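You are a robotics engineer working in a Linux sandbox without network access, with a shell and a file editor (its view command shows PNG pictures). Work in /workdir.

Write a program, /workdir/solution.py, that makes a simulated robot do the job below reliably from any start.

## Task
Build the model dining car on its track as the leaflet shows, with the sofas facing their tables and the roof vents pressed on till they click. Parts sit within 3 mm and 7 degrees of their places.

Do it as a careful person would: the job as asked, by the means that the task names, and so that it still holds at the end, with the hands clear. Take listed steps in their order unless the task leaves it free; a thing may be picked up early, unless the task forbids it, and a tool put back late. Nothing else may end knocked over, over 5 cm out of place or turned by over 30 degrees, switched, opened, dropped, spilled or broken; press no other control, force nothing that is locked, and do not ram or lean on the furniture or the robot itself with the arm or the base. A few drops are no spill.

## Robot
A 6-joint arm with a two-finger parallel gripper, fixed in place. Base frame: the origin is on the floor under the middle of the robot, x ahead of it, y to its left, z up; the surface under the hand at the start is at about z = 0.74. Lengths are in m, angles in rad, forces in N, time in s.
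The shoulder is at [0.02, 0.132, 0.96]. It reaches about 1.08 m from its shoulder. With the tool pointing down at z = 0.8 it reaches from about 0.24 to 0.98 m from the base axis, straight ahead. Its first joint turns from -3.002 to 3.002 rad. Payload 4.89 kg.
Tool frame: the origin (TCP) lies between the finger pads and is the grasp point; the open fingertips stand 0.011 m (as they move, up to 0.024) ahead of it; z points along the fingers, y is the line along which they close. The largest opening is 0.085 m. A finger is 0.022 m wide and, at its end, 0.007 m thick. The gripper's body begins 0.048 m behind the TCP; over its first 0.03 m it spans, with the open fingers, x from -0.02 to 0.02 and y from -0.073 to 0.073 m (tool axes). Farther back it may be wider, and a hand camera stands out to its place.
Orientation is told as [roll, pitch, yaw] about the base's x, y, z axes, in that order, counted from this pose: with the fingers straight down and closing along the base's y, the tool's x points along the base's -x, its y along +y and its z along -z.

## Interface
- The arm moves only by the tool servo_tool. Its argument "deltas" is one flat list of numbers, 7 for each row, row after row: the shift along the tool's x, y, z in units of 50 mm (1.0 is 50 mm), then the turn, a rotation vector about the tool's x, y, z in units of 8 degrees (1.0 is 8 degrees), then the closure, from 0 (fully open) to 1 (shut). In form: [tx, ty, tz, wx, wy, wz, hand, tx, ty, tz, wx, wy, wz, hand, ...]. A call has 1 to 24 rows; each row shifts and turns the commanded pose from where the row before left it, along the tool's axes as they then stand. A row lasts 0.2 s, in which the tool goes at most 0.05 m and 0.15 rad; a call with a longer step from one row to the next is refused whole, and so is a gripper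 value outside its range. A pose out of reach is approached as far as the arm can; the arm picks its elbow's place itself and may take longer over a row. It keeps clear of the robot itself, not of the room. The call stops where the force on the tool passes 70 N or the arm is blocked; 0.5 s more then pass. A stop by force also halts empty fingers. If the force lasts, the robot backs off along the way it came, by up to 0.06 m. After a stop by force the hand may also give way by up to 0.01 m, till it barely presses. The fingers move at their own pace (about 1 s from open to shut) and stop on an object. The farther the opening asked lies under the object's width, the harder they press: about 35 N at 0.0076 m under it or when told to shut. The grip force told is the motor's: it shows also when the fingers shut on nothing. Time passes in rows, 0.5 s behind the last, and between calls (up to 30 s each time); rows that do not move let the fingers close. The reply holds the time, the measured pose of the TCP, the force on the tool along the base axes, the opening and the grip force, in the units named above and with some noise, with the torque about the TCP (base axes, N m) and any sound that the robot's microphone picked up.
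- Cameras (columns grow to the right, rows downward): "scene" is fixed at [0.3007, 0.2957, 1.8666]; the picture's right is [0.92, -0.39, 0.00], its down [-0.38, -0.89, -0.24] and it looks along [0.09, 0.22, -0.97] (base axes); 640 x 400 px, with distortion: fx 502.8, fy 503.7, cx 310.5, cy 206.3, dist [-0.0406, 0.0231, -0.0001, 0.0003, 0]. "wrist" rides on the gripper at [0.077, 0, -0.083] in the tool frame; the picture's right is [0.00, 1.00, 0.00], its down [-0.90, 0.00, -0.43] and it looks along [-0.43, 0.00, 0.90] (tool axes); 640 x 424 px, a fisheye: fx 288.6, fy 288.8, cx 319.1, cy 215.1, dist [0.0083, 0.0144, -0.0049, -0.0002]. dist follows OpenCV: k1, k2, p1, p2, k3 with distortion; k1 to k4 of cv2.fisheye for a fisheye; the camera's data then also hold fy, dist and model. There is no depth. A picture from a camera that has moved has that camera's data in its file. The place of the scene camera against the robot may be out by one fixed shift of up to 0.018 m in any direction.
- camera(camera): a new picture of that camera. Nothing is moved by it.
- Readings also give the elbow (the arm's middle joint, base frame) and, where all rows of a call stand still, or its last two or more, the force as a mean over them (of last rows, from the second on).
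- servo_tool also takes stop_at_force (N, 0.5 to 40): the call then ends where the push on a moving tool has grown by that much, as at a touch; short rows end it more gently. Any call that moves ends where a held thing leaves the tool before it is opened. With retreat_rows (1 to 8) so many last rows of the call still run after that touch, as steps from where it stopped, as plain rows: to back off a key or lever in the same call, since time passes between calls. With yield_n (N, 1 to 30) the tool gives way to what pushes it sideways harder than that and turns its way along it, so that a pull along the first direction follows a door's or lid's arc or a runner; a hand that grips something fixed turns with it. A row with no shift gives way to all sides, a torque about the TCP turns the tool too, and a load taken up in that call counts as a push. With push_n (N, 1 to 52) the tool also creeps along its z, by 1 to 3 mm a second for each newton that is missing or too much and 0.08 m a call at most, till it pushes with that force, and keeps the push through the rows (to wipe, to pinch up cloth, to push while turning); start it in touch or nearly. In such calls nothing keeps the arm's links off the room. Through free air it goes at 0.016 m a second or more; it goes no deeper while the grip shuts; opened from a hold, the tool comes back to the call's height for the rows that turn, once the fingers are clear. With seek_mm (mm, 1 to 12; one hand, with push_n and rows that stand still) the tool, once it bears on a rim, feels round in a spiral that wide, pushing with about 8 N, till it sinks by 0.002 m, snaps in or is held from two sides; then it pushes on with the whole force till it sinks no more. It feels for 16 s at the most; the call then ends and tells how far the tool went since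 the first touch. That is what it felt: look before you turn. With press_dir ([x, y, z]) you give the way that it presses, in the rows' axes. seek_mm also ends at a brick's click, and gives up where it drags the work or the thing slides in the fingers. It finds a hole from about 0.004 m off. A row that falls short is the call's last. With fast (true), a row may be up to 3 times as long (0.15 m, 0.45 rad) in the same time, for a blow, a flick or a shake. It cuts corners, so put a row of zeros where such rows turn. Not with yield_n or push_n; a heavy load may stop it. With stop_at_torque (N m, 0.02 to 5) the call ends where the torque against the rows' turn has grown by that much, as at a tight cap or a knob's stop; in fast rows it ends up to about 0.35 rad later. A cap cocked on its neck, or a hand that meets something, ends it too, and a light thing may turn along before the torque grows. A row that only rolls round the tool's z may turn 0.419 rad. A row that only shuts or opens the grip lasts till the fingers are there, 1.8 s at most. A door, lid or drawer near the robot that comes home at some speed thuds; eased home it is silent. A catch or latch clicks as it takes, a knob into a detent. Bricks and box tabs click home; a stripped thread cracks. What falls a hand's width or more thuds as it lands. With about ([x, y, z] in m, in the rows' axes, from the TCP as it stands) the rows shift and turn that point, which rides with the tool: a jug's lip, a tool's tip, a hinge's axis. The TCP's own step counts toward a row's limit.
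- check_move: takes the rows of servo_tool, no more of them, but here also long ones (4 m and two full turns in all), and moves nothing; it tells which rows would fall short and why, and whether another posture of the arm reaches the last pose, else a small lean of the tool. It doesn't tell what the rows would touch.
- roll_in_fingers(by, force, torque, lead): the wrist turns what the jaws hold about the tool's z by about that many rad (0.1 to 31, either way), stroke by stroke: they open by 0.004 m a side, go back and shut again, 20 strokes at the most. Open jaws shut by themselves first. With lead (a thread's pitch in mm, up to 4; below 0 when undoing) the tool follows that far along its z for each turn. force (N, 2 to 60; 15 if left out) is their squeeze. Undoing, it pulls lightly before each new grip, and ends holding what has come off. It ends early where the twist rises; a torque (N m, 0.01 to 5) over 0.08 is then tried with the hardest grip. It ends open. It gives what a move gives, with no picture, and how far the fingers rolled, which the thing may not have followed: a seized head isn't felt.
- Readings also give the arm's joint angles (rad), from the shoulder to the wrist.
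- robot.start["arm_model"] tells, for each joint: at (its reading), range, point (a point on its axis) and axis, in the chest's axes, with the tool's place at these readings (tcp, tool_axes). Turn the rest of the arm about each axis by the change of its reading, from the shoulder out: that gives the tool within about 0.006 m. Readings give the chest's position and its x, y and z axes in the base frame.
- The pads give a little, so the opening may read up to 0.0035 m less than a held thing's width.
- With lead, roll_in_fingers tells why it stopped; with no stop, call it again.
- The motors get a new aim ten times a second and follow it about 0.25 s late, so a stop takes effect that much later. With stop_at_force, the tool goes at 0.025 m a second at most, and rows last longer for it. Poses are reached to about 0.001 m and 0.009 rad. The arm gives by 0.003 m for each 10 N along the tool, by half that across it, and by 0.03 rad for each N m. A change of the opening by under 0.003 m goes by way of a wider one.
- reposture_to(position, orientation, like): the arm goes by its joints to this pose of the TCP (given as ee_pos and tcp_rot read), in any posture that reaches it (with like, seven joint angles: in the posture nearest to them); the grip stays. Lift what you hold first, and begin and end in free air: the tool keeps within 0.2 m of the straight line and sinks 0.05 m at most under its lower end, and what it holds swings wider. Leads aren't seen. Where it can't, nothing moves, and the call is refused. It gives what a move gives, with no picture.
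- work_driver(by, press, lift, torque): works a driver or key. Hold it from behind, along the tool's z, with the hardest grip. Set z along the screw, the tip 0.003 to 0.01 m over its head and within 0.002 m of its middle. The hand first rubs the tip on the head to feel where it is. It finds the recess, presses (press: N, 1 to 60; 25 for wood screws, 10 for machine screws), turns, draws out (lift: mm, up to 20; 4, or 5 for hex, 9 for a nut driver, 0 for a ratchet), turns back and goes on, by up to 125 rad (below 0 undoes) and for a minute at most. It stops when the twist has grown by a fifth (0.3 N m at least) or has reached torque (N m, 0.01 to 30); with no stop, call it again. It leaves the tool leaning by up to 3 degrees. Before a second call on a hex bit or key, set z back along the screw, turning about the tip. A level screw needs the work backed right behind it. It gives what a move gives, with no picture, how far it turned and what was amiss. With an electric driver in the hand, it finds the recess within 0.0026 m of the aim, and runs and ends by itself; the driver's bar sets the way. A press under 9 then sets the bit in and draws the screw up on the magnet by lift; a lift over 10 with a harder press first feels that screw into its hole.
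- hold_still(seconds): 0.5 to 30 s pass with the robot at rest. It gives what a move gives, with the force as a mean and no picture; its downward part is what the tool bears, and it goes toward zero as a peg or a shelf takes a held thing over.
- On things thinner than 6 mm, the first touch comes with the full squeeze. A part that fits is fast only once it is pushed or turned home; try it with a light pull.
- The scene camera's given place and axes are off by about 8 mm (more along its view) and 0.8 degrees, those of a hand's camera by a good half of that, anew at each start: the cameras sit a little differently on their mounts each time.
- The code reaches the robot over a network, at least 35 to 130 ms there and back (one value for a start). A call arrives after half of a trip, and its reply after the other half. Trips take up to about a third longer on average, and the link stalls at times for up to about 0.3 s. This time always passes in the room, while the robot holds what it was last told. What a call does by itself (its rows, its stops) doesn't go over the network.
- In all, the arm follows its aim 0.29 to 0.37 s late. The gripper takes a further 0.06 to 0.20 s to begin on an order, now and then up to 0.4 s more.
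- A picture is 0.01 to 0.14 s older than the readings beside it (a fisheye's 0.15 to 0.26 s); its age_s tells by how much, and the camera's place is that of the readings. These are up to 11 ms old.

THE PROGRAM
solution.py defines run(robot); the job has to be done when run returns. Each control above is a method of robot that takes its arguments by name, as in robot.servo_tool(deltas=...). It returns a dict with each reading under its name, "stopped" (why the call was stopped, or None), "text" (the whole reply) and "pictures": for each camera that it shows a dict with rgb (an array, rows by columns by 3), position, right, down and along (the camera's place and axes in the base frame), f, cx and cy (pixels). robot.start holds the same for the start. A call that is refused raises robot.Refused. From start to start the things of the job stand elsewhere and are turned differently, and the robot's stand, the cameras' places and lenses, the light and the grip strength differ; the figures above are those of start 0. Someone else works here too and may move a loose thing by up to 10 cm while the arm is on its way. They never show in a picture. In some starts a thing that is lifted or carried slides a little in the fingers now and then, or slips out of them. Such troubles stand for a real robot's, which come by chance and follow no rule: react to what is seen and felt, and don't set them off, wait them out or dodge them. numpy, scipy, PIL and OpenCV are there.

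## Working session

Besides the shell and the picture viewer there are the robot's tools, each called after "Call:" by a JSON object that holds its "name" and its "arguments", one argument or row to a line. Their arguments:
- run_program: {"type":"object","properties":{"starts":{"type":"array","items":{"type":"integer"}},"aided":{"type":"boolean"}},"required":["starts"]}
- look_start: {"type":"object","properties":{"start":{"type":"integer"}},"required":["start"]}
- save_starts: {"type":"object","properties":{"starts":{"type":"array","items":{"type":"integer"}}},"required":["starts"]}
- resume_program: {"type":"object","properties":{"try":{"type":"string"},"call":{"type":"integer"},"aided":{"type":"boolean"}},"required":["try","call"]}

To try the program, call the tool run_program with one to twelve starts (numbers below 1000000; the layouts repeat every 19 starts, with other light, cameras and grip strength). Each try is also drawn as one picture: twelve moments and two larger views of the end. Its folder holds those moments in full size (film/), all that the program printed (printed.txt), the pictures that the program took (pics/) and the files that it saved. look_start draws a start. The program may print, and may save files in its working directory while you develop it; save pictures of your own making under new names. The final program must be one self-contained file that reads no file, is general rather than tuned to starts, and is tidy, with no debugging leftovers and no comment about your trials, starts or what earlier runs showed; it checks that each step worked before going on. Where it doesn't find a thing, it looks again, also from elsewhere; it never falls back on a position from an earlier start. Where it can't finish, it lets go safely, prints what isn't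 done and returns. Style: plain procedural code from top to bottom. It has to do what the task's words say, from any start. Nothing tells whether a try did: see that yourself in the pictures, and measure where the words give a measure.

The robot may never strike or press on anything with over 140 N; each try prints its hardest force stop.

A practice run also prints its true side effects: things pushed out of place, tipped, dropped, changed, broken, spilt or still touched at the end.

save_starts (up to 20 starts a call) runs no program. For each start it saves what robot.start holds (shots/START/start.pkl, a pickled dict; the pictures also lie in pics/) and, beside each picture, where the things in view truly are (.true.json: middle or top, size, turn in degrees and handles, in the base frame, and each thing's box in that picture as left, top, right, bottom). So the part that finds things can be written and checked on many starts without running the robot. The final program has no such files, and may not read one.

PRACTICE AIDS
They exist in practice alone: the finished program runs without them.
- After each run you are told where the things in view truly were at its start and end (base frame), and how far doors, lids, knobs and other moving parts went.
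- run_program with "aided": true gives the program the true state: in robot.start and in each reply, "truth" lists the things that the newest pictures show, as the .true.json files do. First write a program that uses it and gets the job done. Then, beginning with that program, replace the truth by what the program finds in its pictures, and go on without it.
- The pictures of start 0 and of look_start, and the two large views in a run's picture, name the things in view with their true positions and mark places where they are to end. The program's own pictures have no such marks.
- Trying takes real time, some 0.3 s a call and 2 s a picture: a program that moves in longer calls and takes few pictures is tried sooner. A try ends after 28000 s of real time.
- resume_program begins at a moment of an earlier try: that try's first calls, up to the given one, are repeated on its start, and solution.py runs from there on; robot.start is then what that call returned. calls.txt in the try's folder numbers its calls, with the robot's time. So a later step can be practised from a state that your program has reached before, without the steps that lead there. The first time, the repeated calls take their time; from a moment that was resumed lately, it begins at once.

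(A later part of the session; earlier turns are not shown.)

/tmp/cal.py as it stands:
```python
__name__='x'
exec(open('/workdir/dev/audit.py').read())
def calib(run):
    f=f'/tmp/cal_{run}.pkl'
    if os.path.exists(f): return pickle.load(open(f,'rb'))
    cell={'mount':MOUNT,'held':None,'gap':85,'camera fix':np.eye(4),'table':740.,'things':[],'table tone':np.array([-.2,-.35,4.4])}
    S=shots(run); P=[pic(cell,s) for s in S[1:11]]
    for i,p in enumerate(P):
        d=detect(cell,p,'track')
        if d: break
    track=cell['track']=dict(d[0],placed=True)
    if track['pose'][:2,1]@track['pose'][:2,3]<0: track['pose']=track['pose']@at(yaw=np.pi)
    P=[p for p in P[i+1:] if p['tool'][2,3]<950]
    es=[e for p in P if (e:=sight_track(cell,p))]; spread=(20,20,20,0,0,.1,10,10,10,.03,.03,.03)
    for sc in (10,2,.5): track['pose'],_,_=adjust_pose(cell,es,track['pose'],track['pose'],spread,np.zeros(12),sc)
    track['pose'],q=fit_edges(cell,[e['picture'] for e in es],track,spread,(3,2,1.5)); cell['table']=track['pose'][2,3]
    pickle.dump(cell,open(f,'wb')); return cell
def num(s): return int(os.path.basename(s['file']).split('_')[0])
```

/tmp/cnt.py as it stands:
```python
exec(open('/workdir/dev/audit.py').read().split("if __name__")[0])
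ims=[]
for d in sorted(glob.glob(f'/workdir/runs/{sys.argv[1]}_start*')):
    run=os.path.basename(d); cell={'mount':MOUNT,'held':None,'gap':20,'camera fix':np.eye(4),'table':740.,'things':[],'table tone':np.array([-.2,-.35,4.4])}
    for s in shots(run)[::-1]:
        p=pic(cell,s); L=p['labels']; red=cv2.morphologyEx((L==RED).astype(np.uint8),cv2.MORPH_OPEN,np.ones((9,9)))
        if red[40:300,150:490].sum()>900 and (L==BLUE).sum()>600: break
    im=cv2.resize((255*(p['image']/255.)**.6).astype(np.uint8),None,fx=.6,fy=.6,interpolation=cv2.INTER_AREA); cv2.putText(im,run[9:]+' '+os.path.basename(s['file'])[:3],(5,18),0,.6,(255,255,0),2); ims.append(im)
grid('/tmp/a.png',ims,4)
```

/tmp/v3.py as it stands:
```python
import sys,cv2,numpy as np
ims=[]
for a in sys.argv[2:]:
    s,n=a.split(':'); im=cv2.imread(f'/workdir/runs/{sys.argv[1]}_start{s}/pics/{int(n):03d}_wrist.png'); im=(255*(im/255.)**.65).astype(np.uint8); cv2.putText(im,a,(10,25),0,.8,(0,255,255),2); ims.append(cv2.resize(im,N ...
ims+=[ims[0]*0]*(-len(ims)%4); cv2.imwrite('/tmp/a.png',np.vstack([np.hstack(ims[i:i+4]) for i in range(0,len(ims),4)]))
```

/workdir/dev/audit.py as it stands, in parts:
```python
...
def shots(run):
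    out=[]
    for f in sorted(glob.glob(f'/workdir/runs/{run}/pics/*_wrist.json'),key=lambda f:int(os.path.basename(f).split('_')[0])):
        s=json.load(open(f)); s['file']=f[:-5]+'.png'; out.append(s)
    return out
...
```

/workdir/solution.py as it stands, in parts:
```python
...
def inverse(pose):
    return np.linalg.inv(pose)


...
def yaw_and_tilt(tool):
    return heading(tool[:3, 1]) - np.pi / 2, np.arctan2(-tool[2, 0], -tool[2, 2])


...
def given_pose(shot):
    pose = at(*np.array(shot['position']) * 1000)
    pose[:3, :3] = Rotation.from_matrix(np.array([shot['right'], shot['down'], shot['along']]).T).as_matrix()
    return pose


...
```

Call:
{"name": "run_program", "arguments": {
  "starts": [1036,1037,1038,1039,1040,1041,1042,1043,1044,1046],
  "aided": false
}}

```text
start 1036: the program ran to its end; ended at 898 s after 442 calls; force stops 0; side effects: none; picture: runs/047_start1036/film.png
truly, at the start (base frame, m): bogie middle [0.152, 0.445, 0.755], turned -53.0 degrees; bogie middle [0.539, 0.109, 0.755], turned -107.0 degrees; carriage floor middle [0.346, 0.302, 0.781], turned -50.0 degrees; model sofa middle [0.12, 0.644, 0.754], turned 82.0 degrees; model sofa middle [0.057, 0.492, 0.754], turned 4.0 degrees; model sofa middle [0.668, 0.01, 0.754], turned 133.0 degrees; model sofa middle [0.735, 0.238, 0.754], turned -65.0 degrees; model table middle [0.16, 0.585, 0.75], turned 77.0 degrees; model table middle [0.298, 0.238, 0.75], turned 51.0 degrees; model counter middle [0.061, 0.576, 0.759], turned 130.0 degrees; carriage end middle [0.655, 0.078, 0.765], turned 168.0 degrees; carriage end middle [0.678, 0.304, 0.765], turned 78.0 degrees; window wall middle [0.212, 0.722, 0.771], turned -41.0 degrees; window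 wall middle [0.245, 0.759, 0.771], turned -41.0 degrees; carriage roof middle [0.441, 0.513, 0.748], turned -46.0 degrees; roof vent middle [0.573, 0.375, 0.747], turned -151.0 degrees
truly, at the end (base frame, m): carriage floor middle [0.401, 0.399, 0.824], turned -45.0 degrees; carriage end middle [0.302, 0.498, 0.818], turned 137.0 degrees; carriage end middle [0.5, 0.301, 0.818], turned -45.0 degrees; window wall middle [0.385, 0.383, 0.818], turned -45.0 degrees; carriage roof middle [0.402, 0.399, 0.85], turned -45.0 degrees; roof vent middle [0.498, 0.302, 0.866], turned -106.0 degrees; roof vent middle [0.303, 0.496, 0.866], turned 56.0 degrees; track plinth middle [0.4, 0.4, 0.756], turned -45.0 degrees; slotted rack middle [0.229, 0.74, 0.75], turned -41.0 degrees; leaflet middle [0.622, 0.599, 0.873], turned -42.0 degrees
The dining car is built.

start 1037: the program ran to its end; ended at 909 s after 440 calls; force stops 0; side effects: none; picture: runs/047_start1037/film.png
truly, at the start (base frame, m): bogie middle [-0.013, 0.617, 0.755], turned 167.0 degrees; bogie middle [0.429, 0.19, 0.755], turned -57.0 degrees; carriage floor middle [0.252, 0.407, 0.781], turned -48.0 degrees; model sofa middle [0.106, 0.671, 0.754], turned 94.0 degrees; model sofa middle [0.186, 0.628, 0.754], turned 116.0 degrees; model sofa middle [0.706, 0.232, 0.754], turned -93.0 degrees; model sofa middle [0.621, 0.079, 0.754], turned 73.0 degrees; model table middle [0.385, 0.792, 0.75], turned 159.0 degrees; model table middle [0.115, 0.578, 0.75], turned 49.0 degrees; model counter middle [0.145, 0.405, 0.759], turned -101.0 degrees; carriage end middle [0.631, 0.259, 0.765], turned 62.0 degrees; carriage end middle [0.522, 0.14, 0.765], turned -31.0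 degrees; window wall middle [0.198, 0.734, 0.771], turned -48.0 degrees; window wall middle [0.235, 0.767, 0.771], turned -48.0 degrees; carriage roof middle [0.517, 0.463, 0.748], turned -51.0 degrees; roof vent middle [0.472, 0.089, 0.747], turned -162.0 degrees
truly, at the end (base frame, m): carriage floor middle [0.364, 0.436, 0.824], turned -45.0 degrees; carriage end middle [0.463, 0.337, 0.818], turned -44.0 degrees; carriage end middle [0.265, 0.534, 0.818], turned 135.0 degrees; window wall middle [0.348, 0.419, 0.818], turned -45.0 degrees; carriage roof middle [0.364, 0.436, 0.85], turned -45.0 degrees; roof vent middle [0.461, 0.338, 0.866], turned -25.0 degrees; roof vent middle [0.267, 0.533, 0.866], turned -29.0 degrees; track plinth middle [0.364, 0.435, 0.756], turned -45.0 degrees; slotted rack middle [0.217, 0.75, 0.75], turned -48.0 degrees; leaflet middle [0.631, 0.617, 0.873], turned -41.0 degrees
The dining car is built.

start 1038: the program ran to its end; ended at 1181 s after 581 calls; force stops 0; side effects: car vent0 on the floor; picture: runs/047_start1038/film.png
truly, at the start (base frame, m): bogie middle [0.179, 0.637, 0.755], turned -41.0 degrees; bogie middle [0.488, 0.336, 0.755], turned -126.0 degrees; carriage floor middle [0.354, 0.51, 0.781], turned -50.0 degrees; model sofa middle [0.288, 0.759, 0.754], turned 34.0 degrees; model sofa middle [0.19, 0.731, 0.754], turned -173.0 degrees; model sofa middle [0.333, 0.433, 0.754], turned 50.0 degrees; model sofa middle [0.701, 0.396, 0.754], turned 126.0 degrees; model table middle [0.184, 0.831, 0.75], turned -9.0 degrees; model table middle [0.499, 0.882, 0.75], turned 33.0 degrees; model counter middle [0.228, 0.504, 0.759], turned 76.0 degrees; carriage end middle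 [0.62, 0.396, 0.765], turned -26.0 degrees; carriage end middle [0.738, 0.226, 0.765], turned -165.0 degrees; window wall middle [0.286, 0.849, 0.771], turned -45.0 degrees; window wall middle [0.322, 0.884, 0.771], turned -45.0 degrees; carriage roof middle [0.601, 0.595, 0.748], turned 139.0 degrees; roof vent middle [0.601, 0.266, 0.747], turned 31.0 degrees
truly, at the end (base frame, m): bogie middle [0.515, 0.497, 0.776], turned -45.0 degrees; carriage floor middle [0.436, 0.577, 0.824], turned -45.0 degrees; model sofa middle [0.367, 0.646, 0.807], turned 135.0 degrees; model table middle [0.384, 0.627, 0.803], turned -45.0 degrees; model table middle [0.487, 0.526, 0.803], turned 135.0 degrees; model counter middle [0.436, 0.577, 0.812], turned 135.0 degrees; carriage end middle [0.534, 0.478, 0.818], turned -45.0 degrees; carriage end middle [0.337, 0.676, 0.818], turned 136.0 degrees; window wall middle [0.419, 0.561, 0.818], turned -45.0 degrees; carriage roof middle [0.435, 0.576, 0.85], turned 135.0 degrees; roof vent middle [0.533, 0.479, 0.866], turned 122.0 degrees; leaflet middle [0.735, 0.737, 0.873], turned -48.0 degrees; track plinth middle [0.435, 0.576, 0.756], turned -45.0 degrees
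The vent: it slipped out of the fingers.
Not finished: no vent was found. Not in place: vent

start 1039: the program ran to its end; ended at 869 s after 442 calls; force stops 0; side effects: none; picture: runs/047_start1039/film.png
truly, at the start (base frame, m): bogie middle [0.263, 0.636, 0.755], turned 112.0 degrees; bogie middle [0.785, 0.241, 0.755], turned 92.0 degrees; carriage floor middle [0.412, 0.435, 0.781], turned -45.0 degrees; model sofa middle [0.311, 0.43, 0.754], turned 11.0 degrees; model sofa middle [0.136, 0.728, 0.754], turned 80.0 degrees; model sofa middle [0.575, 0.213, 0.754], turned 112.0 degrees; model sofa middle [0.4, 0.35, 0.754], turned 35.0 degrees; model table middle [0.304, 0.709, 0.75], turned 108.0 degrees; model table middle [0.208, 0.548, 0.75], turned -154.0 degrees; model counter middle [0.168, 0.62, 0.759], turned 156.0 degrees; carriage end middle [0.826, 0.381, 0.765], turned -82.0 degrees; carriage end middle [0.702, 0.359, 0.765], turned -19.0 degrees; window wall middle [0.322, 0.799, 0.771], turned -47.0 degrees; window wall middle [0.359, 0.833, 0.771], turned -47.0 degrees; carriage roof middle [0.593, 0.577, 0.748], turned -42.0 degrees; roof vent middle [0.685, 0.232, 0.747], turned 31.0 degrees
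truly, at the end (base frame, m): carriage floor middle [0.506, 0.506, 0.824], turned -45.0 degrees; carriage end middle [0.408, 0.604, 0.818], turned 135.0 degrees; window wall middle [0.49, 0.49, 0.818], turned -45.0 degrees; carriage roof middle [0.507, 0.506, 0.85], turned -45.0 degrees; roof vent middle [0.409, 0.603, 0.866], turned -14.0 degrees; roof vent middle [0.604, 0.409, 0.866], turned 163.0 degrees; track plinth middle [0.506, 0.506, 0.756], turned -45.0 degrees; leaflet middle [0.634, 0.769, 0.873], turned -46.0 degrees; slotted rack middle [0.341, 0.816, 0.75], turned -47.0 degrees
The sofa: it could not be taken.
The dining car is built.

start 1040: the program ran to its end; ended at 989 s after 493 calls; force stops 0; side effects: none; picture: runs/047_start1040/film.png
truly, at the start (base frame, m): bogie middle [0.165, 0.542, 0.755], turned -5.0 degrees; bogie middle [0.64, 0.163, 0.755], turned -31.0 degrees; carriage floor middle [0.368, 0.359, 0.781], turned -46.0 degrees; model sofa middle [0.244, 0.578, 0.754], turned -70.0 degrees; model sofa middle [0.065, 0.59, 0.754], turned -92.0 degrees; model sofa middle [0.794, 0.228, 0.754], turned -125.0 degrees; model sofa middle [0.372, 0.222, 0.754], turned 50.0 degrees; model table middle [0.171, 0.702, 0.75], turned -34.0 degrees; model table middle [0.386, 0.625, 0.75], turned 176.0 degrees; model counter middle [0.45, 0.765, 0.759], turned 85.0 degrees; carriage end middle [0.613, 0.297, 0.765], turned 153.0 degrees; carriage end middle [0.585, 0.048, 0.765], turned -5.0 degrees; window wall middle [0.24, 0.743, 0.771], turned -45.0 degrees; window wall middle [0.275, 0.778, 0.771], turned -45.0 degrees; carriage roof middle [0.555, 0.484, 0.748], turned -45.0 degrees; roof vent middle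 [0.557, 0.171, 0.747], turned -171.0 degrees
truly, at the end (base frame, m): bogie middle [0.356, 0.514, 0.776], turned -45.0 degrees; bogie middle [0.515, 0.356, 0.776], turned 135.0 degrees; carriage floor middle [0.436, 0.435, 0.824], turned -45.0 degrees; model sofa middle [0.403, 0.468, 0.807], turned -45.0 degrees; model sofa middle [0.505, 0.366, 0.807], turned -45.0 degrees; model table middle [0.385, 0.486, 0.803], turned -45.0 degrees; model table middle [0.487, 0.385, 0.803], turned 135.0 degrees; model counter middle [0.436, 0.435, 0.812], turned -45.0 degrees; carriage end middle [0.534, 0.337, 0.818], turned -45.0 degrees; carriage end middle [0.336, 0.534, 0.818], turned 135.0 degrees; window wall middle [0.418, 0.419, 0.818], turned -45.0 degrees; carriage roof middle [0.436, 0.435, 0.85], turned -45.0 degrees; roof vent middle [0.533, 0.338, 0.866], turned -37.0 degrees; roof vent middle [0.338, 0.532, 0.866], turned -162.0 degrees; track plinth middle [0.435, 0.435, 0.756], turned -45.0 degrees; slotted rack middle [0.257, 0.76, 0.75], turned -45.0 degrees
The bogie: it could not be taken.
The dining car is built.

start 1041: the program ran to its end; ended at 1115 s after 547 calls; force stops 0; side effects: none; picture: runs/047_start1041/film.png
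truly, at the start (base frame, m): bogie middle [0.23, 0.574, 0.755], turned -25.0 degrees; bogie middle [0.89, 0.394, 0.755], turned -156.0 degrees; carriage floor middle [0.426, 0.398, 0.781], turned 120.0 degrees; model sofa middle [0.21, 0.728, 0.754], turned 111.0 degrees; model sofa middle [0.481, 0.946, 0.754], turned -75.0 degrees; model sofa middle [0.692, 0.236, 0.754], turned -55.0 degrees; model sofa middle [0.678, 0.085, 0.754], turned 174.0 degrees; model table middle [0.469, 0.725, 0.75], turned -152.0 degrees; model table middle [0.294, 0.635, 0.75], turned -112.0 degrees; model counter middle [0.331, 0.675, 0.759], turned 60.0 degrees; carriage end middle [0.572, 0.209, 0.765], turned -145.0 degrees; carriage end middle [0.744, 0.298, 0.765], turned -61.0 degrees; window wall middle [0.3, 0.81, 0.771], turned -37.0 degrees; window wall middle [0.33, 0.85, 0.771], turned -37.0 degrees; carriage roof middle [0.65, 0.558, 0.748], turned -45.0 degrees; roof vent middle [0.678, 0.365, 0.747], turned 92.0 degrees
truly, at the end (base frame, m): carriage floor middle [0.505, 0.506, 0.824], turned 135.0 degrees; carriage end middle [0.406, 0.604, 0.818], turned 136.0 degrees; carriage roof middle [0.505, 0.506, 0.85], turned -44.0 degrees; roof vent middle [0.603, 0.41, 0.866], turned 103.0 degrees; roof vent middle [0.407, 0.603, 0.866], turned 116.0 degrees; track plinth middle [0.506, 0.506, 0.756], turned -45.0 degrees; slotted rack middle [0.315, 0.83, 0.75], turned -37.0 degrees; leaflet middle [0.693, 0.778, 0.873], turned -47.0 degrees
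The sofa: it could not be taken.
The dining car is built.

start 1042: the program ran to its end; ended at 1042 s after 540 calls; force stops 0; side effects: none; picture: runs/047_start1042/film.png
truly, at the start (base frame, m): bogie middle [0.504, 0.443, 0.755], turned -97.0 degrees; bogie middle [0.443, -0.229, 0.755], turned -114.0 degrees; carriage floor middle [0.46, 0.08, 0.781], turned -85.0 degrees; model sofa middle [0.506, 0.347, 0.754], turned 115.0 degrees; model sofa middle [0.39, 0.27, 0.754], turned -40.0 degrees; model sofa middle [0.572, -0.31, 0.754], turned -51.0 degrees; model sofa middle [0.428, -0.134, 0.754], turned 70.0 degrees; model table middle [0.447, 0.355, 0.75], turned -164.0 degrees; model table middle [0.38, 0.075, 0.75], turned -127.0 degrees; model counter middle [0.438, 0.537, 0.759], turned -1.0 degrees; carriage end middle [0.483, -0.322, 0.765], turned 25.0 degrees; carriage end middle [0.635, -0.222, 0.765], turned -174.0 degrees; window wall middle [0.66, 0.394, 0.771], turned -86.0 degrees; window wall middle [0.709, 0.398, 0.771], turned -86.0 degrees; carriage roof middle [0.659, 0.057, 0.748], turned -91.0 degrees; roof vent middle [0.697, -0.14, 0.747], turned 70.0 degrees
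truly, at the end (base frame, m): bogie middle [0.565, 0.212, 0.776], turned 90.0 degrees; bogie middle [0.565, -0.012, 0.776], turned -90.0 degrees; carriage floor middle [0.564, 0.1, 0.824], turned -90.0 degrees; model sofa middle [0.564, 0.146, 0.807], turned -91.0 degrees; model sofa middle [0.564, 0.197, 0.807], turned 90.0 degrees; model sofa middle [0.564, 0.053, 0.807], turned 90.0 degrees; model table middle [0.564, 0.171, 0.803], turned 90.0 degrees; model table middle [0.564, 0.028, 0.803], turned -90.0 degrees; model counter middle [0.564, 0.099, 0.812], turned -90.0 degrees; carriage end middle [0.564, 0.239, 0.818], turned 90.0 degrees; carriage end middle [0.564, -0.04, 0.818], turned -90.0 degrees; window wall middle [0.54, 0.1, 0.818], turned -90.0 degrees; carriage roof middle [0.564, 0.099, 0.85], turned -90.0 degrees; roof vent middle [0.564, 0.237, 0.866], turned 16.0 degrees; roof vent middle [0.564, -0.038, 0.866], turned -86.0 degrees; track plinth middle [0.565, 0.1, 0.756], turned -90.0 degrees
The dining car is built.

start 1043: the program ran to its end; ended at 1043 s after 473 calls; force stops 0; side effects: none; picture: runs/047_start1043/film.png
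truly, at the start (base frame, m): bogie middle [0.569, 0.527, 0.755], turned 59.0 degrees; bogie middle [0.685, -0.299, 0.755], turned -135.0 degrees; carriage floor middle [0.532, 0.128, 0.781], turned -88.0 degrees; model sofa middle [0.536, 0.655, 0.754], turned 12.0 degrees; model sofa middle [0.576, 0.433, 0.754], turned 126.0 degrees; model sofa middle [0.499, -0.069, 0.754], turned 15.0 degrees; model sofa middle [0.69, -0.086, 0.754], turned -99.0 degrees; model table middle [0.536, 0.367, 0.75], turned -175.0 degrees; model table middle [0.48, 0.54, 0.75], turned -42.0 degrees; model counter middle [0.476, 0.328, 0.759], turned -125.0 degrees; carriage end middle [0.778, -0.14, 0.765], turned -99.0 degrees; carriage end middle [0.508, -0.298, 0.765], turned -21.0 degrees; window wall middle [0.693, 0.523, 0.771], turned -98.0 degrees; window wall middle [0.742, 0.516, 0.771], turned -98.0 degrees; carriage roof middle [0.8, 0.166, 0.748], turned -97.0 degrees; roof vent middle [0.796, -0.022, 0.747], turned 49.0 degrees
truly, at the end (base frame, m): bogie middle [0.665, 0.038, 0.776], turned -90.0 degrees; carriage floor middle [0.665, 0.151, 0.824], turned -90.0 degrees; model sofa middle [0.666, 0.105, 0.807], turned 90.0 degrees; model table middle [0.665, 0.079, 0.803], turned -90.0 degrees; carriage end middle [0.667, 0.012, 0.818], turned -90.0 degrees; carriage end middle [0.664, 0.291, 0.818], turned 91.0 degrees; window wall middle [0.642, 0.151, 0.818], turned -89.0 degrees; carriage roof middle [0.666, 0.151, 0.85], turned -89.0 degrees; roof vent middle [0.666, 0.014, 0.866], turned 109.0 degrees; roof vent middle [0.665, 0.289, 0.866], turned 73.0 degrees; track plinth middle [0.665, 0.15, 0.756], turned -90.0 degrees; slotted rack middle [0.718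, 0.519, 0.75], turned -98.0 degrees; leaflet middle [0.988, 0.241, 0.873], turned -89.0 degrees
The sofa: it slipped out of the fingers.
The sofa: it slipped out of the fingers.
The dining car is built.

start 1044: the program ran to its end; ended at 1222 s after 568 calls; force stops 0; side effects: none; picture: runs/047_start1044/film.png
truly, at the start (base frame, m): bogie middle [0.215, 0.69, 0.755], turned 68.0 degrees; bogie middle [0.542, 0.301, 0.755], turned 79.0 degrees; carriage floor middle [0.356, 0.452, 0.781], turned 133.0 degrees; model sofa middle [0.139, 0.967, 0.754], turned -47.0 degrees; model sofa middle [0.077, 0.768, 0.754], turned 71.0 degrees; model sofa middle [0.488, 0.197, 0.754], turned 93.0 degrees; model sofa middle [0.396, 0.294, 0.754], turned -128.0 degrees; model table middle [0.125, 0.817, 0.75], turned -96.0 degrees; model table middle [0.145, 0.652, 0.75], turned 150.0 degrees; model counter middle [0.121, 0.574, 0.759], turned -141.0 degrees; carriage end middle [0.624, 0.442, 0.765], turned -180.0 degrees; carriage end middle [0.68, 0.127, 0.765], turned -146.0 degrees; window wall middle [0.26, 0.829, 0.771], turned -44.0 degrees; window wall middle [0.295, 0.865, 0.771], turned -44.0 degrees; carriage roof middle [0.567, 0.622, 0.748], turned -46.0 degrees; roof vent middle [0.709, 0.416, 0.747], turned -105.0 degrees
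truly, at the end (base frame, m): carriage floor middle [0.399, 0.541, 0.824], turned 135.0 degrees; carriage end middle [0.497, 0.442, 0.818], turned -46.0 degrees; carriage end middle [0.301, 0.64, 0.818], turned 135.0 degrees; window wall middle [0.382, 0.524, 0.818], turned -45.0 degrees; carriage roof middle [0.398, 0.541, 0.85], turned -45.0 degrees; roof vent middle [0.302, 0.639, 0.866], turned -179.0 degrees; roof vent middle [0.496, 0.443, 0.866], turned 64.0 degrees; track plinth middle [0.4, 0.541, 0.756], turned -45.0 degrees; slotted rack middle [0.278, 0.847, 0.75], turned -44.0 degrees; leaflet middle [0.591, 0.826, 0.873], turned -42.0 degrees
The bogie: it slipped out of the fingers.
The bogie: it could not be taken.
The sofa: it slipped out of the fingers.
The sofa: it slipped out of the fingers.
The sofa: it could not be taken.
The end: it slipped out of the fingers.
The dining car is built.

start 1046: the program ran to its end; ended at 998 s after 544 calls; force stops 0; side effects: none; picture: runs/047_start1046/film.png
truly, at the start (base frame, m): bogie middle [0.503, 0.558, 0.755], turned 48.0 degrees; bogie middle [0.481, -0.216, 0.755], turned 72.0 degrees; carriage floor middle [0.466, 0.073, 0.781], turned -85.0 degrees; model sofa middle [0.508, 0.472, 0.754], turned -134.0 degrees; model sofa middle [0.578, 0.459, 0.754], turned 107.0 degrees; model sofa middle [0.69, -0.256, 0.754], turned 168.0 degrees; model sofa middle [0.551, -0.281, 0.754], turned -44.0 degrees; model table middle [0.523, 0.281, 0.75], turned -135.0 degrees; model table middle [0.453, 0.358, 0.75], turned 13.0 degrees; model counter middle [0.548, 0.407, 0.759], turned 175.0 degrees; carriage end middle [0.613, -0.408, 0.765], turned -69.0 degrees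; carriage end middle [0.584, -0.2, 0.765], turned -60.0 degrees; window wall middle [0.727, 0.423, 0.771], turned -95.0 degrees; window wall middle [0.777, 0.418, 0.771], turned -95.0 degrees; carriage roof middle [0.754, 0.05, 0.748], turned -95.0 degrees; roof vent middle [0.613, -0.264, 0.747], turned -11.0 degrees
truly, at the end (base frame, m): carriage floor middle [0.614, 0.1, 0.824], turned -90.0 degrees; carriage end middle [0.615, 0.239, 0.818], turned 89.0 degrees; window wall middle [0.591, 0.1, 0.818], turned -90.0 degrees; carriage roof middle [0.614, 0.1, 0.85], turned -90.0 degrees; roof vent middle [0.614, -0.038, 0.866], turned 115.0 degrees; roof vent middle [0.615, 0.237, 0.866], turned -165.0 degrees; track plinth middle [0.615, 0.1, 0.756], turned -90.0 degrees; slotted rack middle [0.752, 0.421, 0.75], turned -95.0 degrees; leaflet middle [0.937, 0.006, 0.873], turned -95.0 degrees
The floor: it is not where it was.
The sofa: it slipped out of the fingers.
The dining car is built.
```

```bash
cd /workdir; OMP_NUM_THREADS=1 python dev/audit.py 047; cp /tmp/a.png /tmp/a1.png; OMP_NUM_THREADS=1 python /tmp/cnt.py 047; cp /tmp/a.png /tmp/a2.png; grep -n camera runs/047_start1038/calls.txt | awk '{printf "%s/%s ", $1, $2}' | tail -c 900; echo; ls runs/047_start1038/pics | grep wrist.png | tail -62 | tr '\n' ' '
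```

```text
047_start1036 views 2 max mm 2.4 max deg 2.3 min quality 0.54 f:1.1 c:1.2 t:1.8 t:1.7 s:1.2 s:0.2 s:1.2 s:2.4 e:2.2 e:1.5 w:2.1 w:1.7
047_start1037 views 2 max mm 1.0 max deg 1.5 min quality 0.48 f:0.5 c:0.2 t:0.3 t:0.9 s:0.9 s:0.7 s:0.8 s:0.2 e:0.2 e:1.0 w:0.6 w:0.5
047_start1038 views 2 max mm 1.7 max deg 1.0 min quality 0.58 f:0.6 c:1.0 t:1.0 t:0.5 s:1.0 s:0.9 s:1.1 s:1.6 e:1.1 e:1.0 w:1.7 w:1.3
047_start1039 views 2 max mm 2.0 max deg 2.5 min quality 0.57 f:0.8 c:1.2 t:1.9 t:1.2 s:1.7 s:1.9 s:1.3 s:1.2 e:2.0 e:0.9 w:1.5 w:1.8
047_start1040 views 2 max mm 2.1 max deg 1.0 min quality 0.61 f:1.2 c:1.8 t:1.9 t:1.4 s:1.5 s:2.0 s:1.0 s:2.1 e:1.3 e:0.8 w:0.2 w:0.2
047_start1041 views 2 max mm 2.1 max deg 2.0 min quality 0.62 f:0.8 c:0.7 t:1.4 t:0.5 s:1.4 s:1.8 s:0.9 s:0.7 e:2.1 e:0.6 w:1.5 w:1.4
047_start1042 views 2 max mm 1.8 max deg 1.9 min quality 0.54 f:1.0 c:1.6 t:1.7 t:1.7 s:1.3 s:1.8 s:1.7 s:1.7 e:1.6 e:1.3 w:1.7 w:1.0
047_start1043 views 2 max mm 1.8 max deg 0.9 min quality 0.56 f:0.5 c:1.3 t:1.2 t:0.4 s:1.5 s:1.2 s:1.5 s:1.0 e:1.8 e:1.5 w:0.8 w:1.6
047_start1044 views 2 max mm 1.3 max deg 1.7 min quality 0.59 f:0.8 c:0.7 t:0.5 t:0.5 s:0.7 s:1.3 s:0.5 s:0.6 e:1.1 e:0.3 w:0.7 w:0.4
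047_start1046 views 2 max mm 2.1 max deg 1.5 min quality 0.59 f:1.6 c:2.1 t:1.0 t:1.0 s:1.5 s:1.3 s:1.6 s:1.6 e:1.3 e:1.7 w:1.7 w:2.0
1.5 365:365/717.0 369:369/724.5 376:376/737.2 389:389/764.1 392:392/768.9 396:396/777.7 398:398/782.0 402:402/790.0 408:408/801.3 419:419/822.9 423:423/829.1 427:427/835.0 434:434/849.7 443:443/862.3 455:455/884.9 459:459/891.4 467:467/908.3 469:469/913.4 471:471/918.4 473:473/923.4 475:475/930.6 477:477/933.3 480:480/938.7 483:483/945.7 487:487/953.8 489:489/958.8 492:492/964.3 494:494/966.6 497:497/971.8 500:500/978.7 503:503/985.4 505:505/990.1 508:508/996.3 510:510/999.4 512:512/1003.8 515:515/1010.7 518:518/1017.4 521:521/1023.8 523:523/1028.1 525:525/1033.2 527:527/1038.2 529:529/1043.2 531:531/1050.3 533:533/1055.4 535:535/1060.4 537:537/1065.4 539:539/1073.1 541:541/1078.2 543:543/1083.2 545:545/1088.2 549:549/1098.7 551:551/1103.8 553:553/1108.8 555:555/1113.8 558:558/1122.1 561:561/1129.0 564:564/1137.2 567:567/1145.3 571:571/1156.7 574:574/1163.6 577:577/1170.3 580:580/1177.0 
413_wrist.png 417_wrist.png 425_wrist.png 438_wrist.png 441_wrist.png 446_wrist.png 448_wrist.png 452_wrist.png 458_wrist.png 470_wrist.png 474_wrist.png 478_wrist.png 485_wrist.png 494_wrist.png 507_wrist.png 511_wrist.png 519_wrist.png 522_wrist.png 524_wrist.png 526_wrist.png 528_wrist.png 530_wrist.png 533_wrist.png 536_wrist.png 540_wrist.png 542_wrist.png 546_wrist.png 548_wrist.png 551_wrist.png 554_wrist.png 557_wrist.png 559_wrist.png 562_wrist.png 564_wrist.png 566_wrist.png 569_wrist.png 573_wrist.png 576_wrist.png 578_wrist.png 580_wrist.png 582_wrist.png 584_wrist.png 586_wrist.png 588_wrist.png 590_wrist.png 592_wrist.png 595_wrist.png 597_wrist.png 599_wrist.png 601_wrist.png 605_wrist.png 607_wrist.png 609_wrist.png 611_wrist.png 614_wrist.png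 617_wrist.png 621_wrist.png 624_wrist.png 628_wrist.png 631_wrist.png 634_wrist.png 637_wrist.png 
```

View /tmp/a1.png

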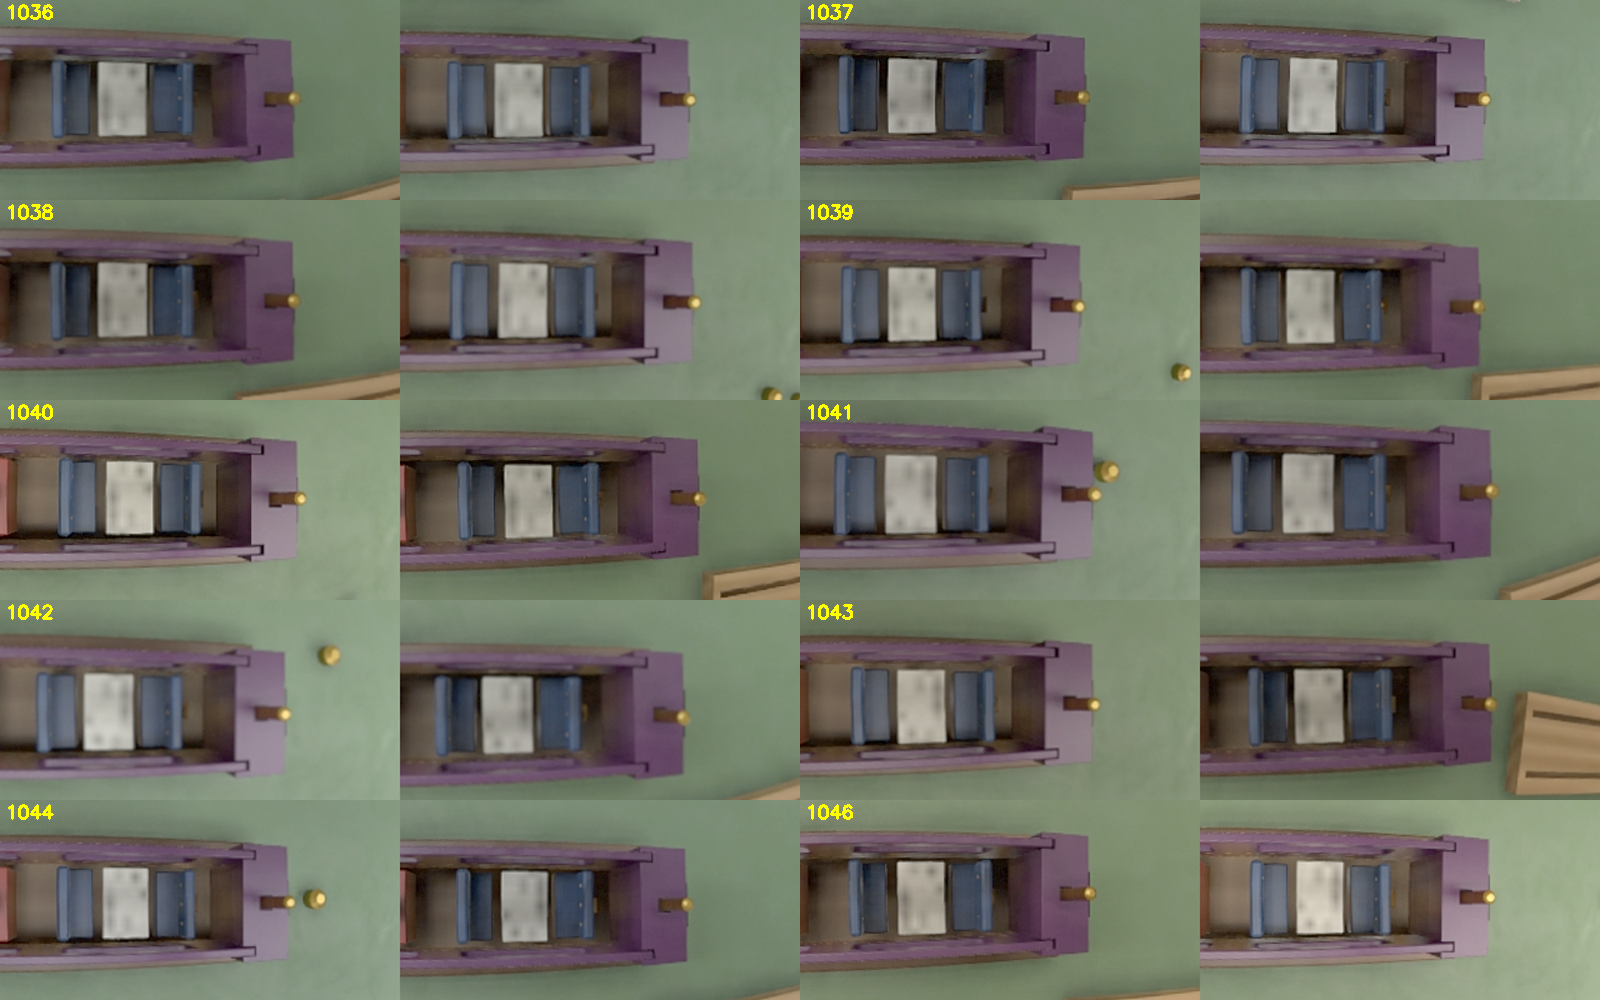

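View /tmp/a2.png

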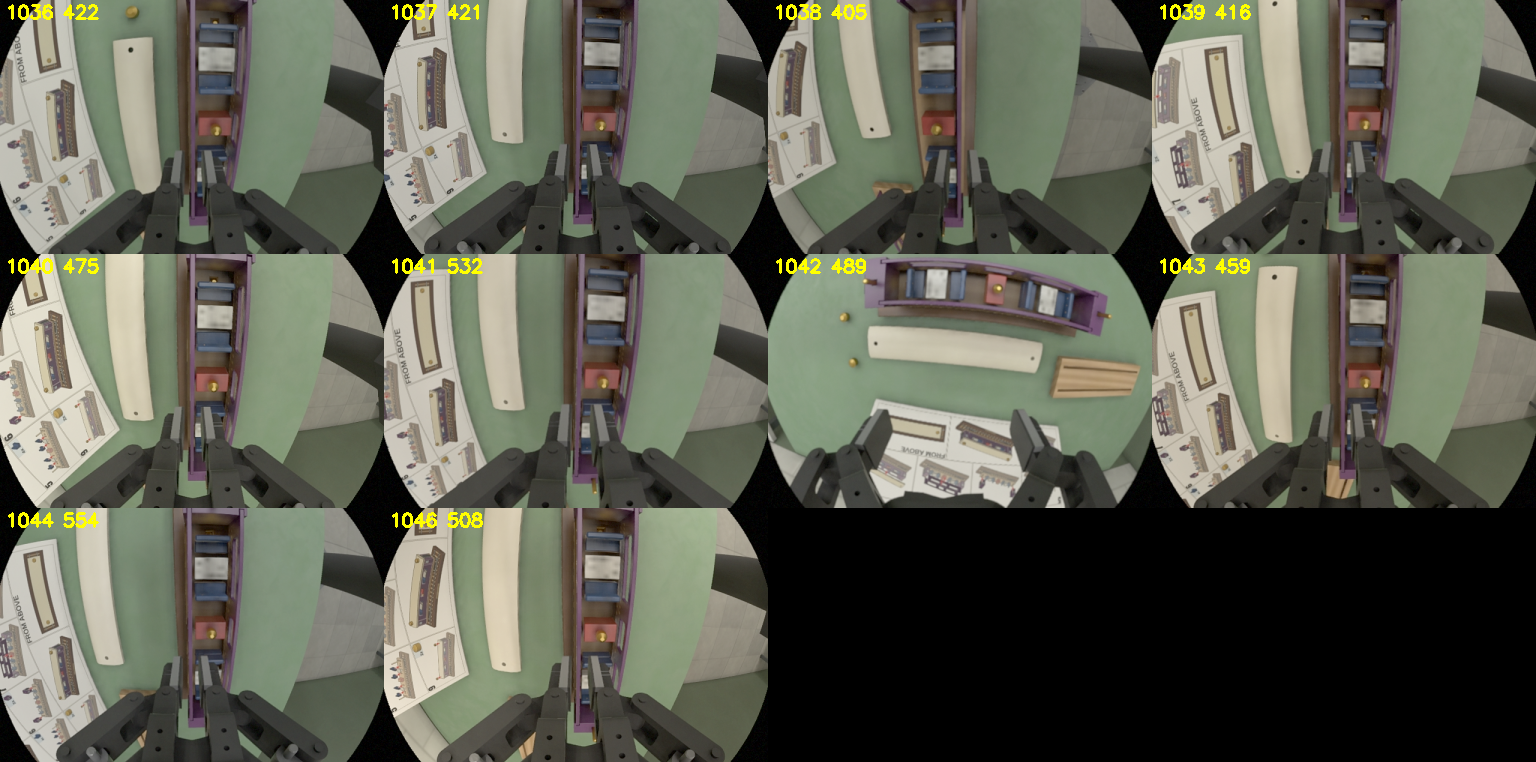

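View /workdir/runs/047_start1038/film.png

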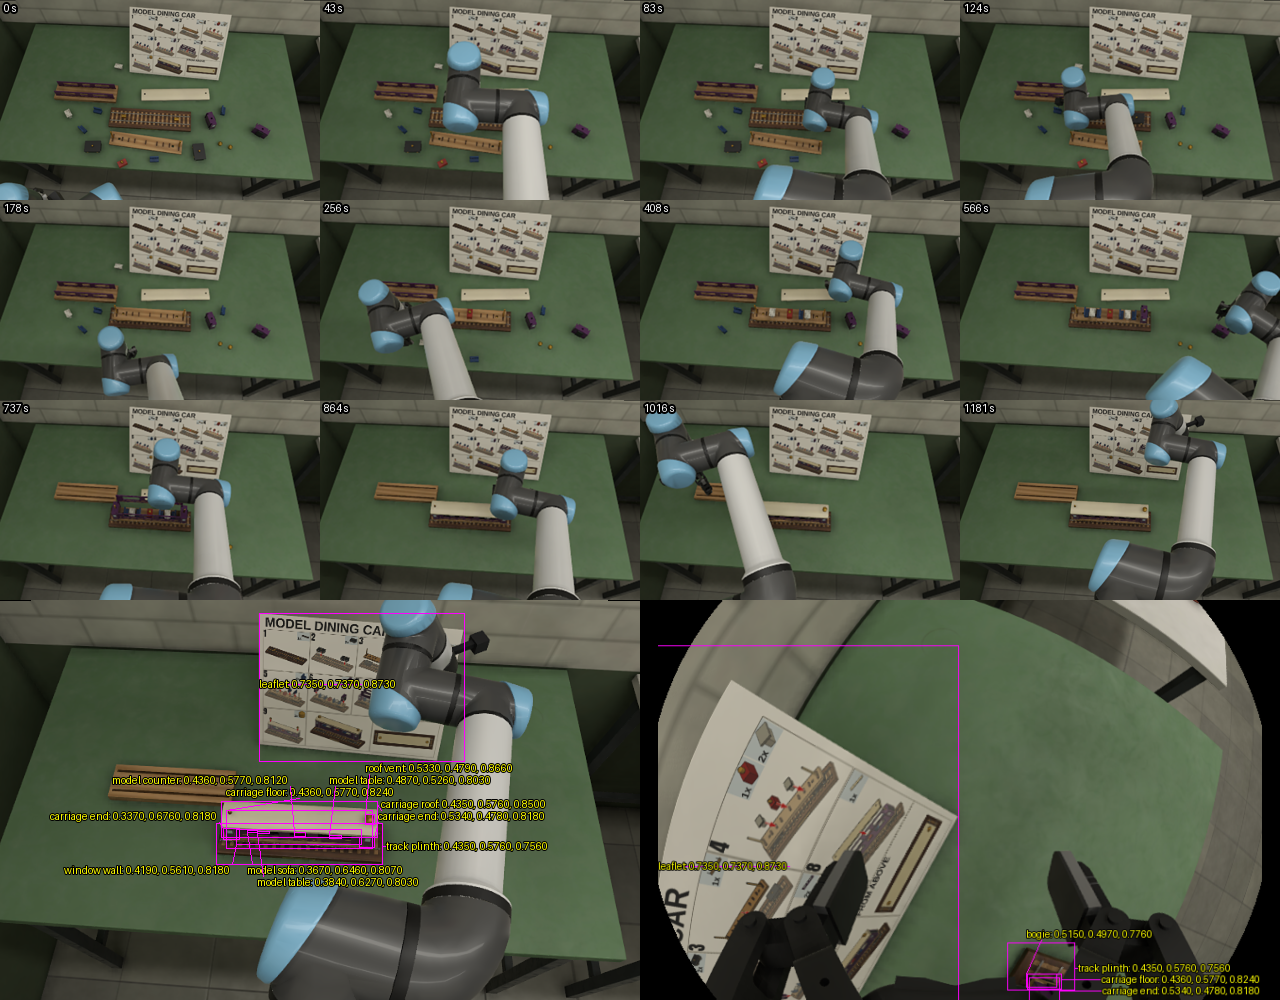

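```bash
cd /workdir; cat > /tmp/m4.py <<'E'
exec(open('/tmp/cal.py').read())
run='047_start1038'; cell=calib(run); T=cell['track']['pose']
S={num(s):s for s in shots(run)}
for n in (507,511,519,522,524,526):
    t=inverse(T)@given_pose(S[n])@inverse(MOUNT); print(n,t[:3,3],np.degrees(yaw_and_tilt(t)))
E
OMP_NUM_THREADS=1 python /tmp/m4.py; sed -n 459,467p runs/047_start1038/calls.txt; python /tmp/v3.py 047 1038:511 1038:519 1038:522 1038:524; cmp solution.py runs/047_start1046/solution.py && echo same; grep -nE "^\s*#|^import|^from" solution.py | cut -c1-150; sed -n 1,12p solution.py
```

```text
507 [ 337.57 -101.92  106.83] [68.77  0.18]
511 [ 337.54 -101.34   47.75] [45.86  0.12]
519 [  19.93 -100.69  305.61] [-262.31    0.09]
522 [  0.09 -96.14 150.36] [-12.95   8.55]
524 [  24.44 -118.9   151.65] [-252.89    8.61]
526 [ 32.23 -86.77 149.58] [-132.22    8.63]
459 891.4 s camera
460 892.7 s servo_tool
461 895.0 s servo_tool
462 896.2 s servo_tool
463 897.5 s servo_tool
464 902.3 s servo_tool
465 906.2 s servo_tool
466 908.2 s servo_tool
467 908.3 s camera
same
8:from functools import lru_cache
9:from itertools import islice, product
11:import cv2
12:import numpy as np
13:from scipy.ndimage import maximum_filter1d
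14:from scipy.spatial import ConvexHull, cKDTree
15:from scipy.spatial.transform import Rotation
18:# ---------------------------------------------------------------- poses
60:# ---------------------------------------------------------------- shapes
173:# Parts lie close beside the track, so the rim of its plinth is marked more closely.
211:# ---------------------------------------------------------------- pictures
213:# Colour, then log(red / green), log(blue / green) and log(brightness), all against the table's.
301:# ---------------------------------------------------------------- finding things by their outlines
359:# ---------------------------------------------------------------- measuring things by their edges
485:# ---------------------------------------------------------------- the arm's reach
548:# ---------------------------------------------------------------- moving
750:# ---------------------------------------------------------------- keeping track of the things
966:    # The camera's given places also stand a little aside of the readings, the same way everywhere.
975:# ---------------------------------------------------------------- finding a part that has fallen
1150:# ---------------------------------------------------------------- choosing a grip
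1152:# The ways to pinch a part: along which of its axes, the width there and the middle of that width.
1157:# To be fitted into the car, a part is pinched across from above: the heights over its foot
1158:# that the fingertips may then have, and how far off its middle they may be.
1366:# ---------------------------------------------------------------- taking a part and laying it down
1439:                # Shutting squares the part between the pads; what is left of the miss stays.
1646:# ---------------------------------------------------------------- setting a part in its place
1648:# The leaflet's steps: each part with its place on the track (x, y, height over the table, yaw).
1649:# The near wall comes first, so that the other one need not be carried over it.
1661:# The height over its seat at which a part first meets its guides, and how far out these are.
1792:        # A wall that catches at one end would only pivot in the fingers, under very little force.
1880:        # So many grips have failed that the part is better moved first.
1915:# ---------------------------------------------------------------- the job
"""Build the model dining car on its track, part by part, as the leaflet shows.

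Lengths are in millimetres and poses are 4 x 4 matrices in the base frame. The dict
`cell` holds the robot, its last reading and the things found on the table. Parts are
found by colour and outline in the hand camera's pictures, then measured by fitting the
edges of their shapes.
"""
from functools import lru_cache
from itertools import islice, product

import cv2
import numpy as np
```

View /tmp/a.png

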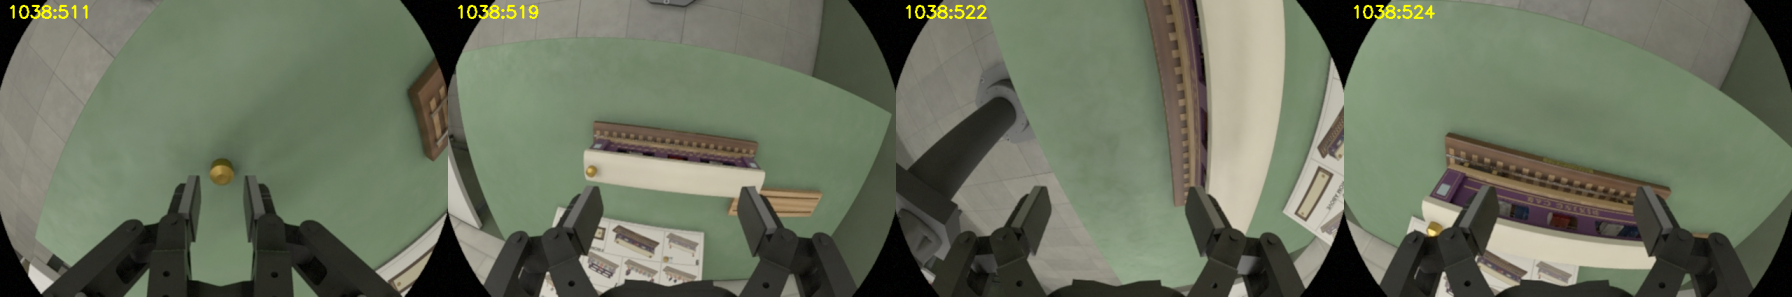

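```bash
cd /workdir; cmp solution.py runs/047_start1046/solution.py && echo "same as tested"; python -c "import solution; print(solution.run)"; grep -c "DROPS\|LOG(\|truth" solution.py; grep -c "slipped" runs/047_start*/printed.txt; cat runs/047_start*/printed.txt | sort | uniq -c
```

```text
same as tested
<function run at 0x7f28404b6200>
0
runs/047_start1036/printed.txt:0
runs/047_start1037/printed.txt:0
runs/047_start1038/printed.txt:1
runs/047_start1039/printed.txt:0
runs/047_start1040/printed.txt:0
runs/047_start1041/printed.txt:0
runs/047_start1042/printed.txt:0
runs/047_start1043/printed.txt:2
runs/047_start1044/printed.txt:4
runs/047_start1046/printed.txt:1
      1 Not finished: no vent was found. Not in place: vent
      2 The bogie: it could not be taken.
      1 The bogie: it slipped out of the fingers.
      9 The dining car is built.
      1 The end: it slipped out of the fingers.
      1 The floor: it is not where it was.
      3 The sofa: it could not be taken.
      5 The sofa: it slipped out of the fingers.
      1 The vent: it slipped out of the fingers.
```

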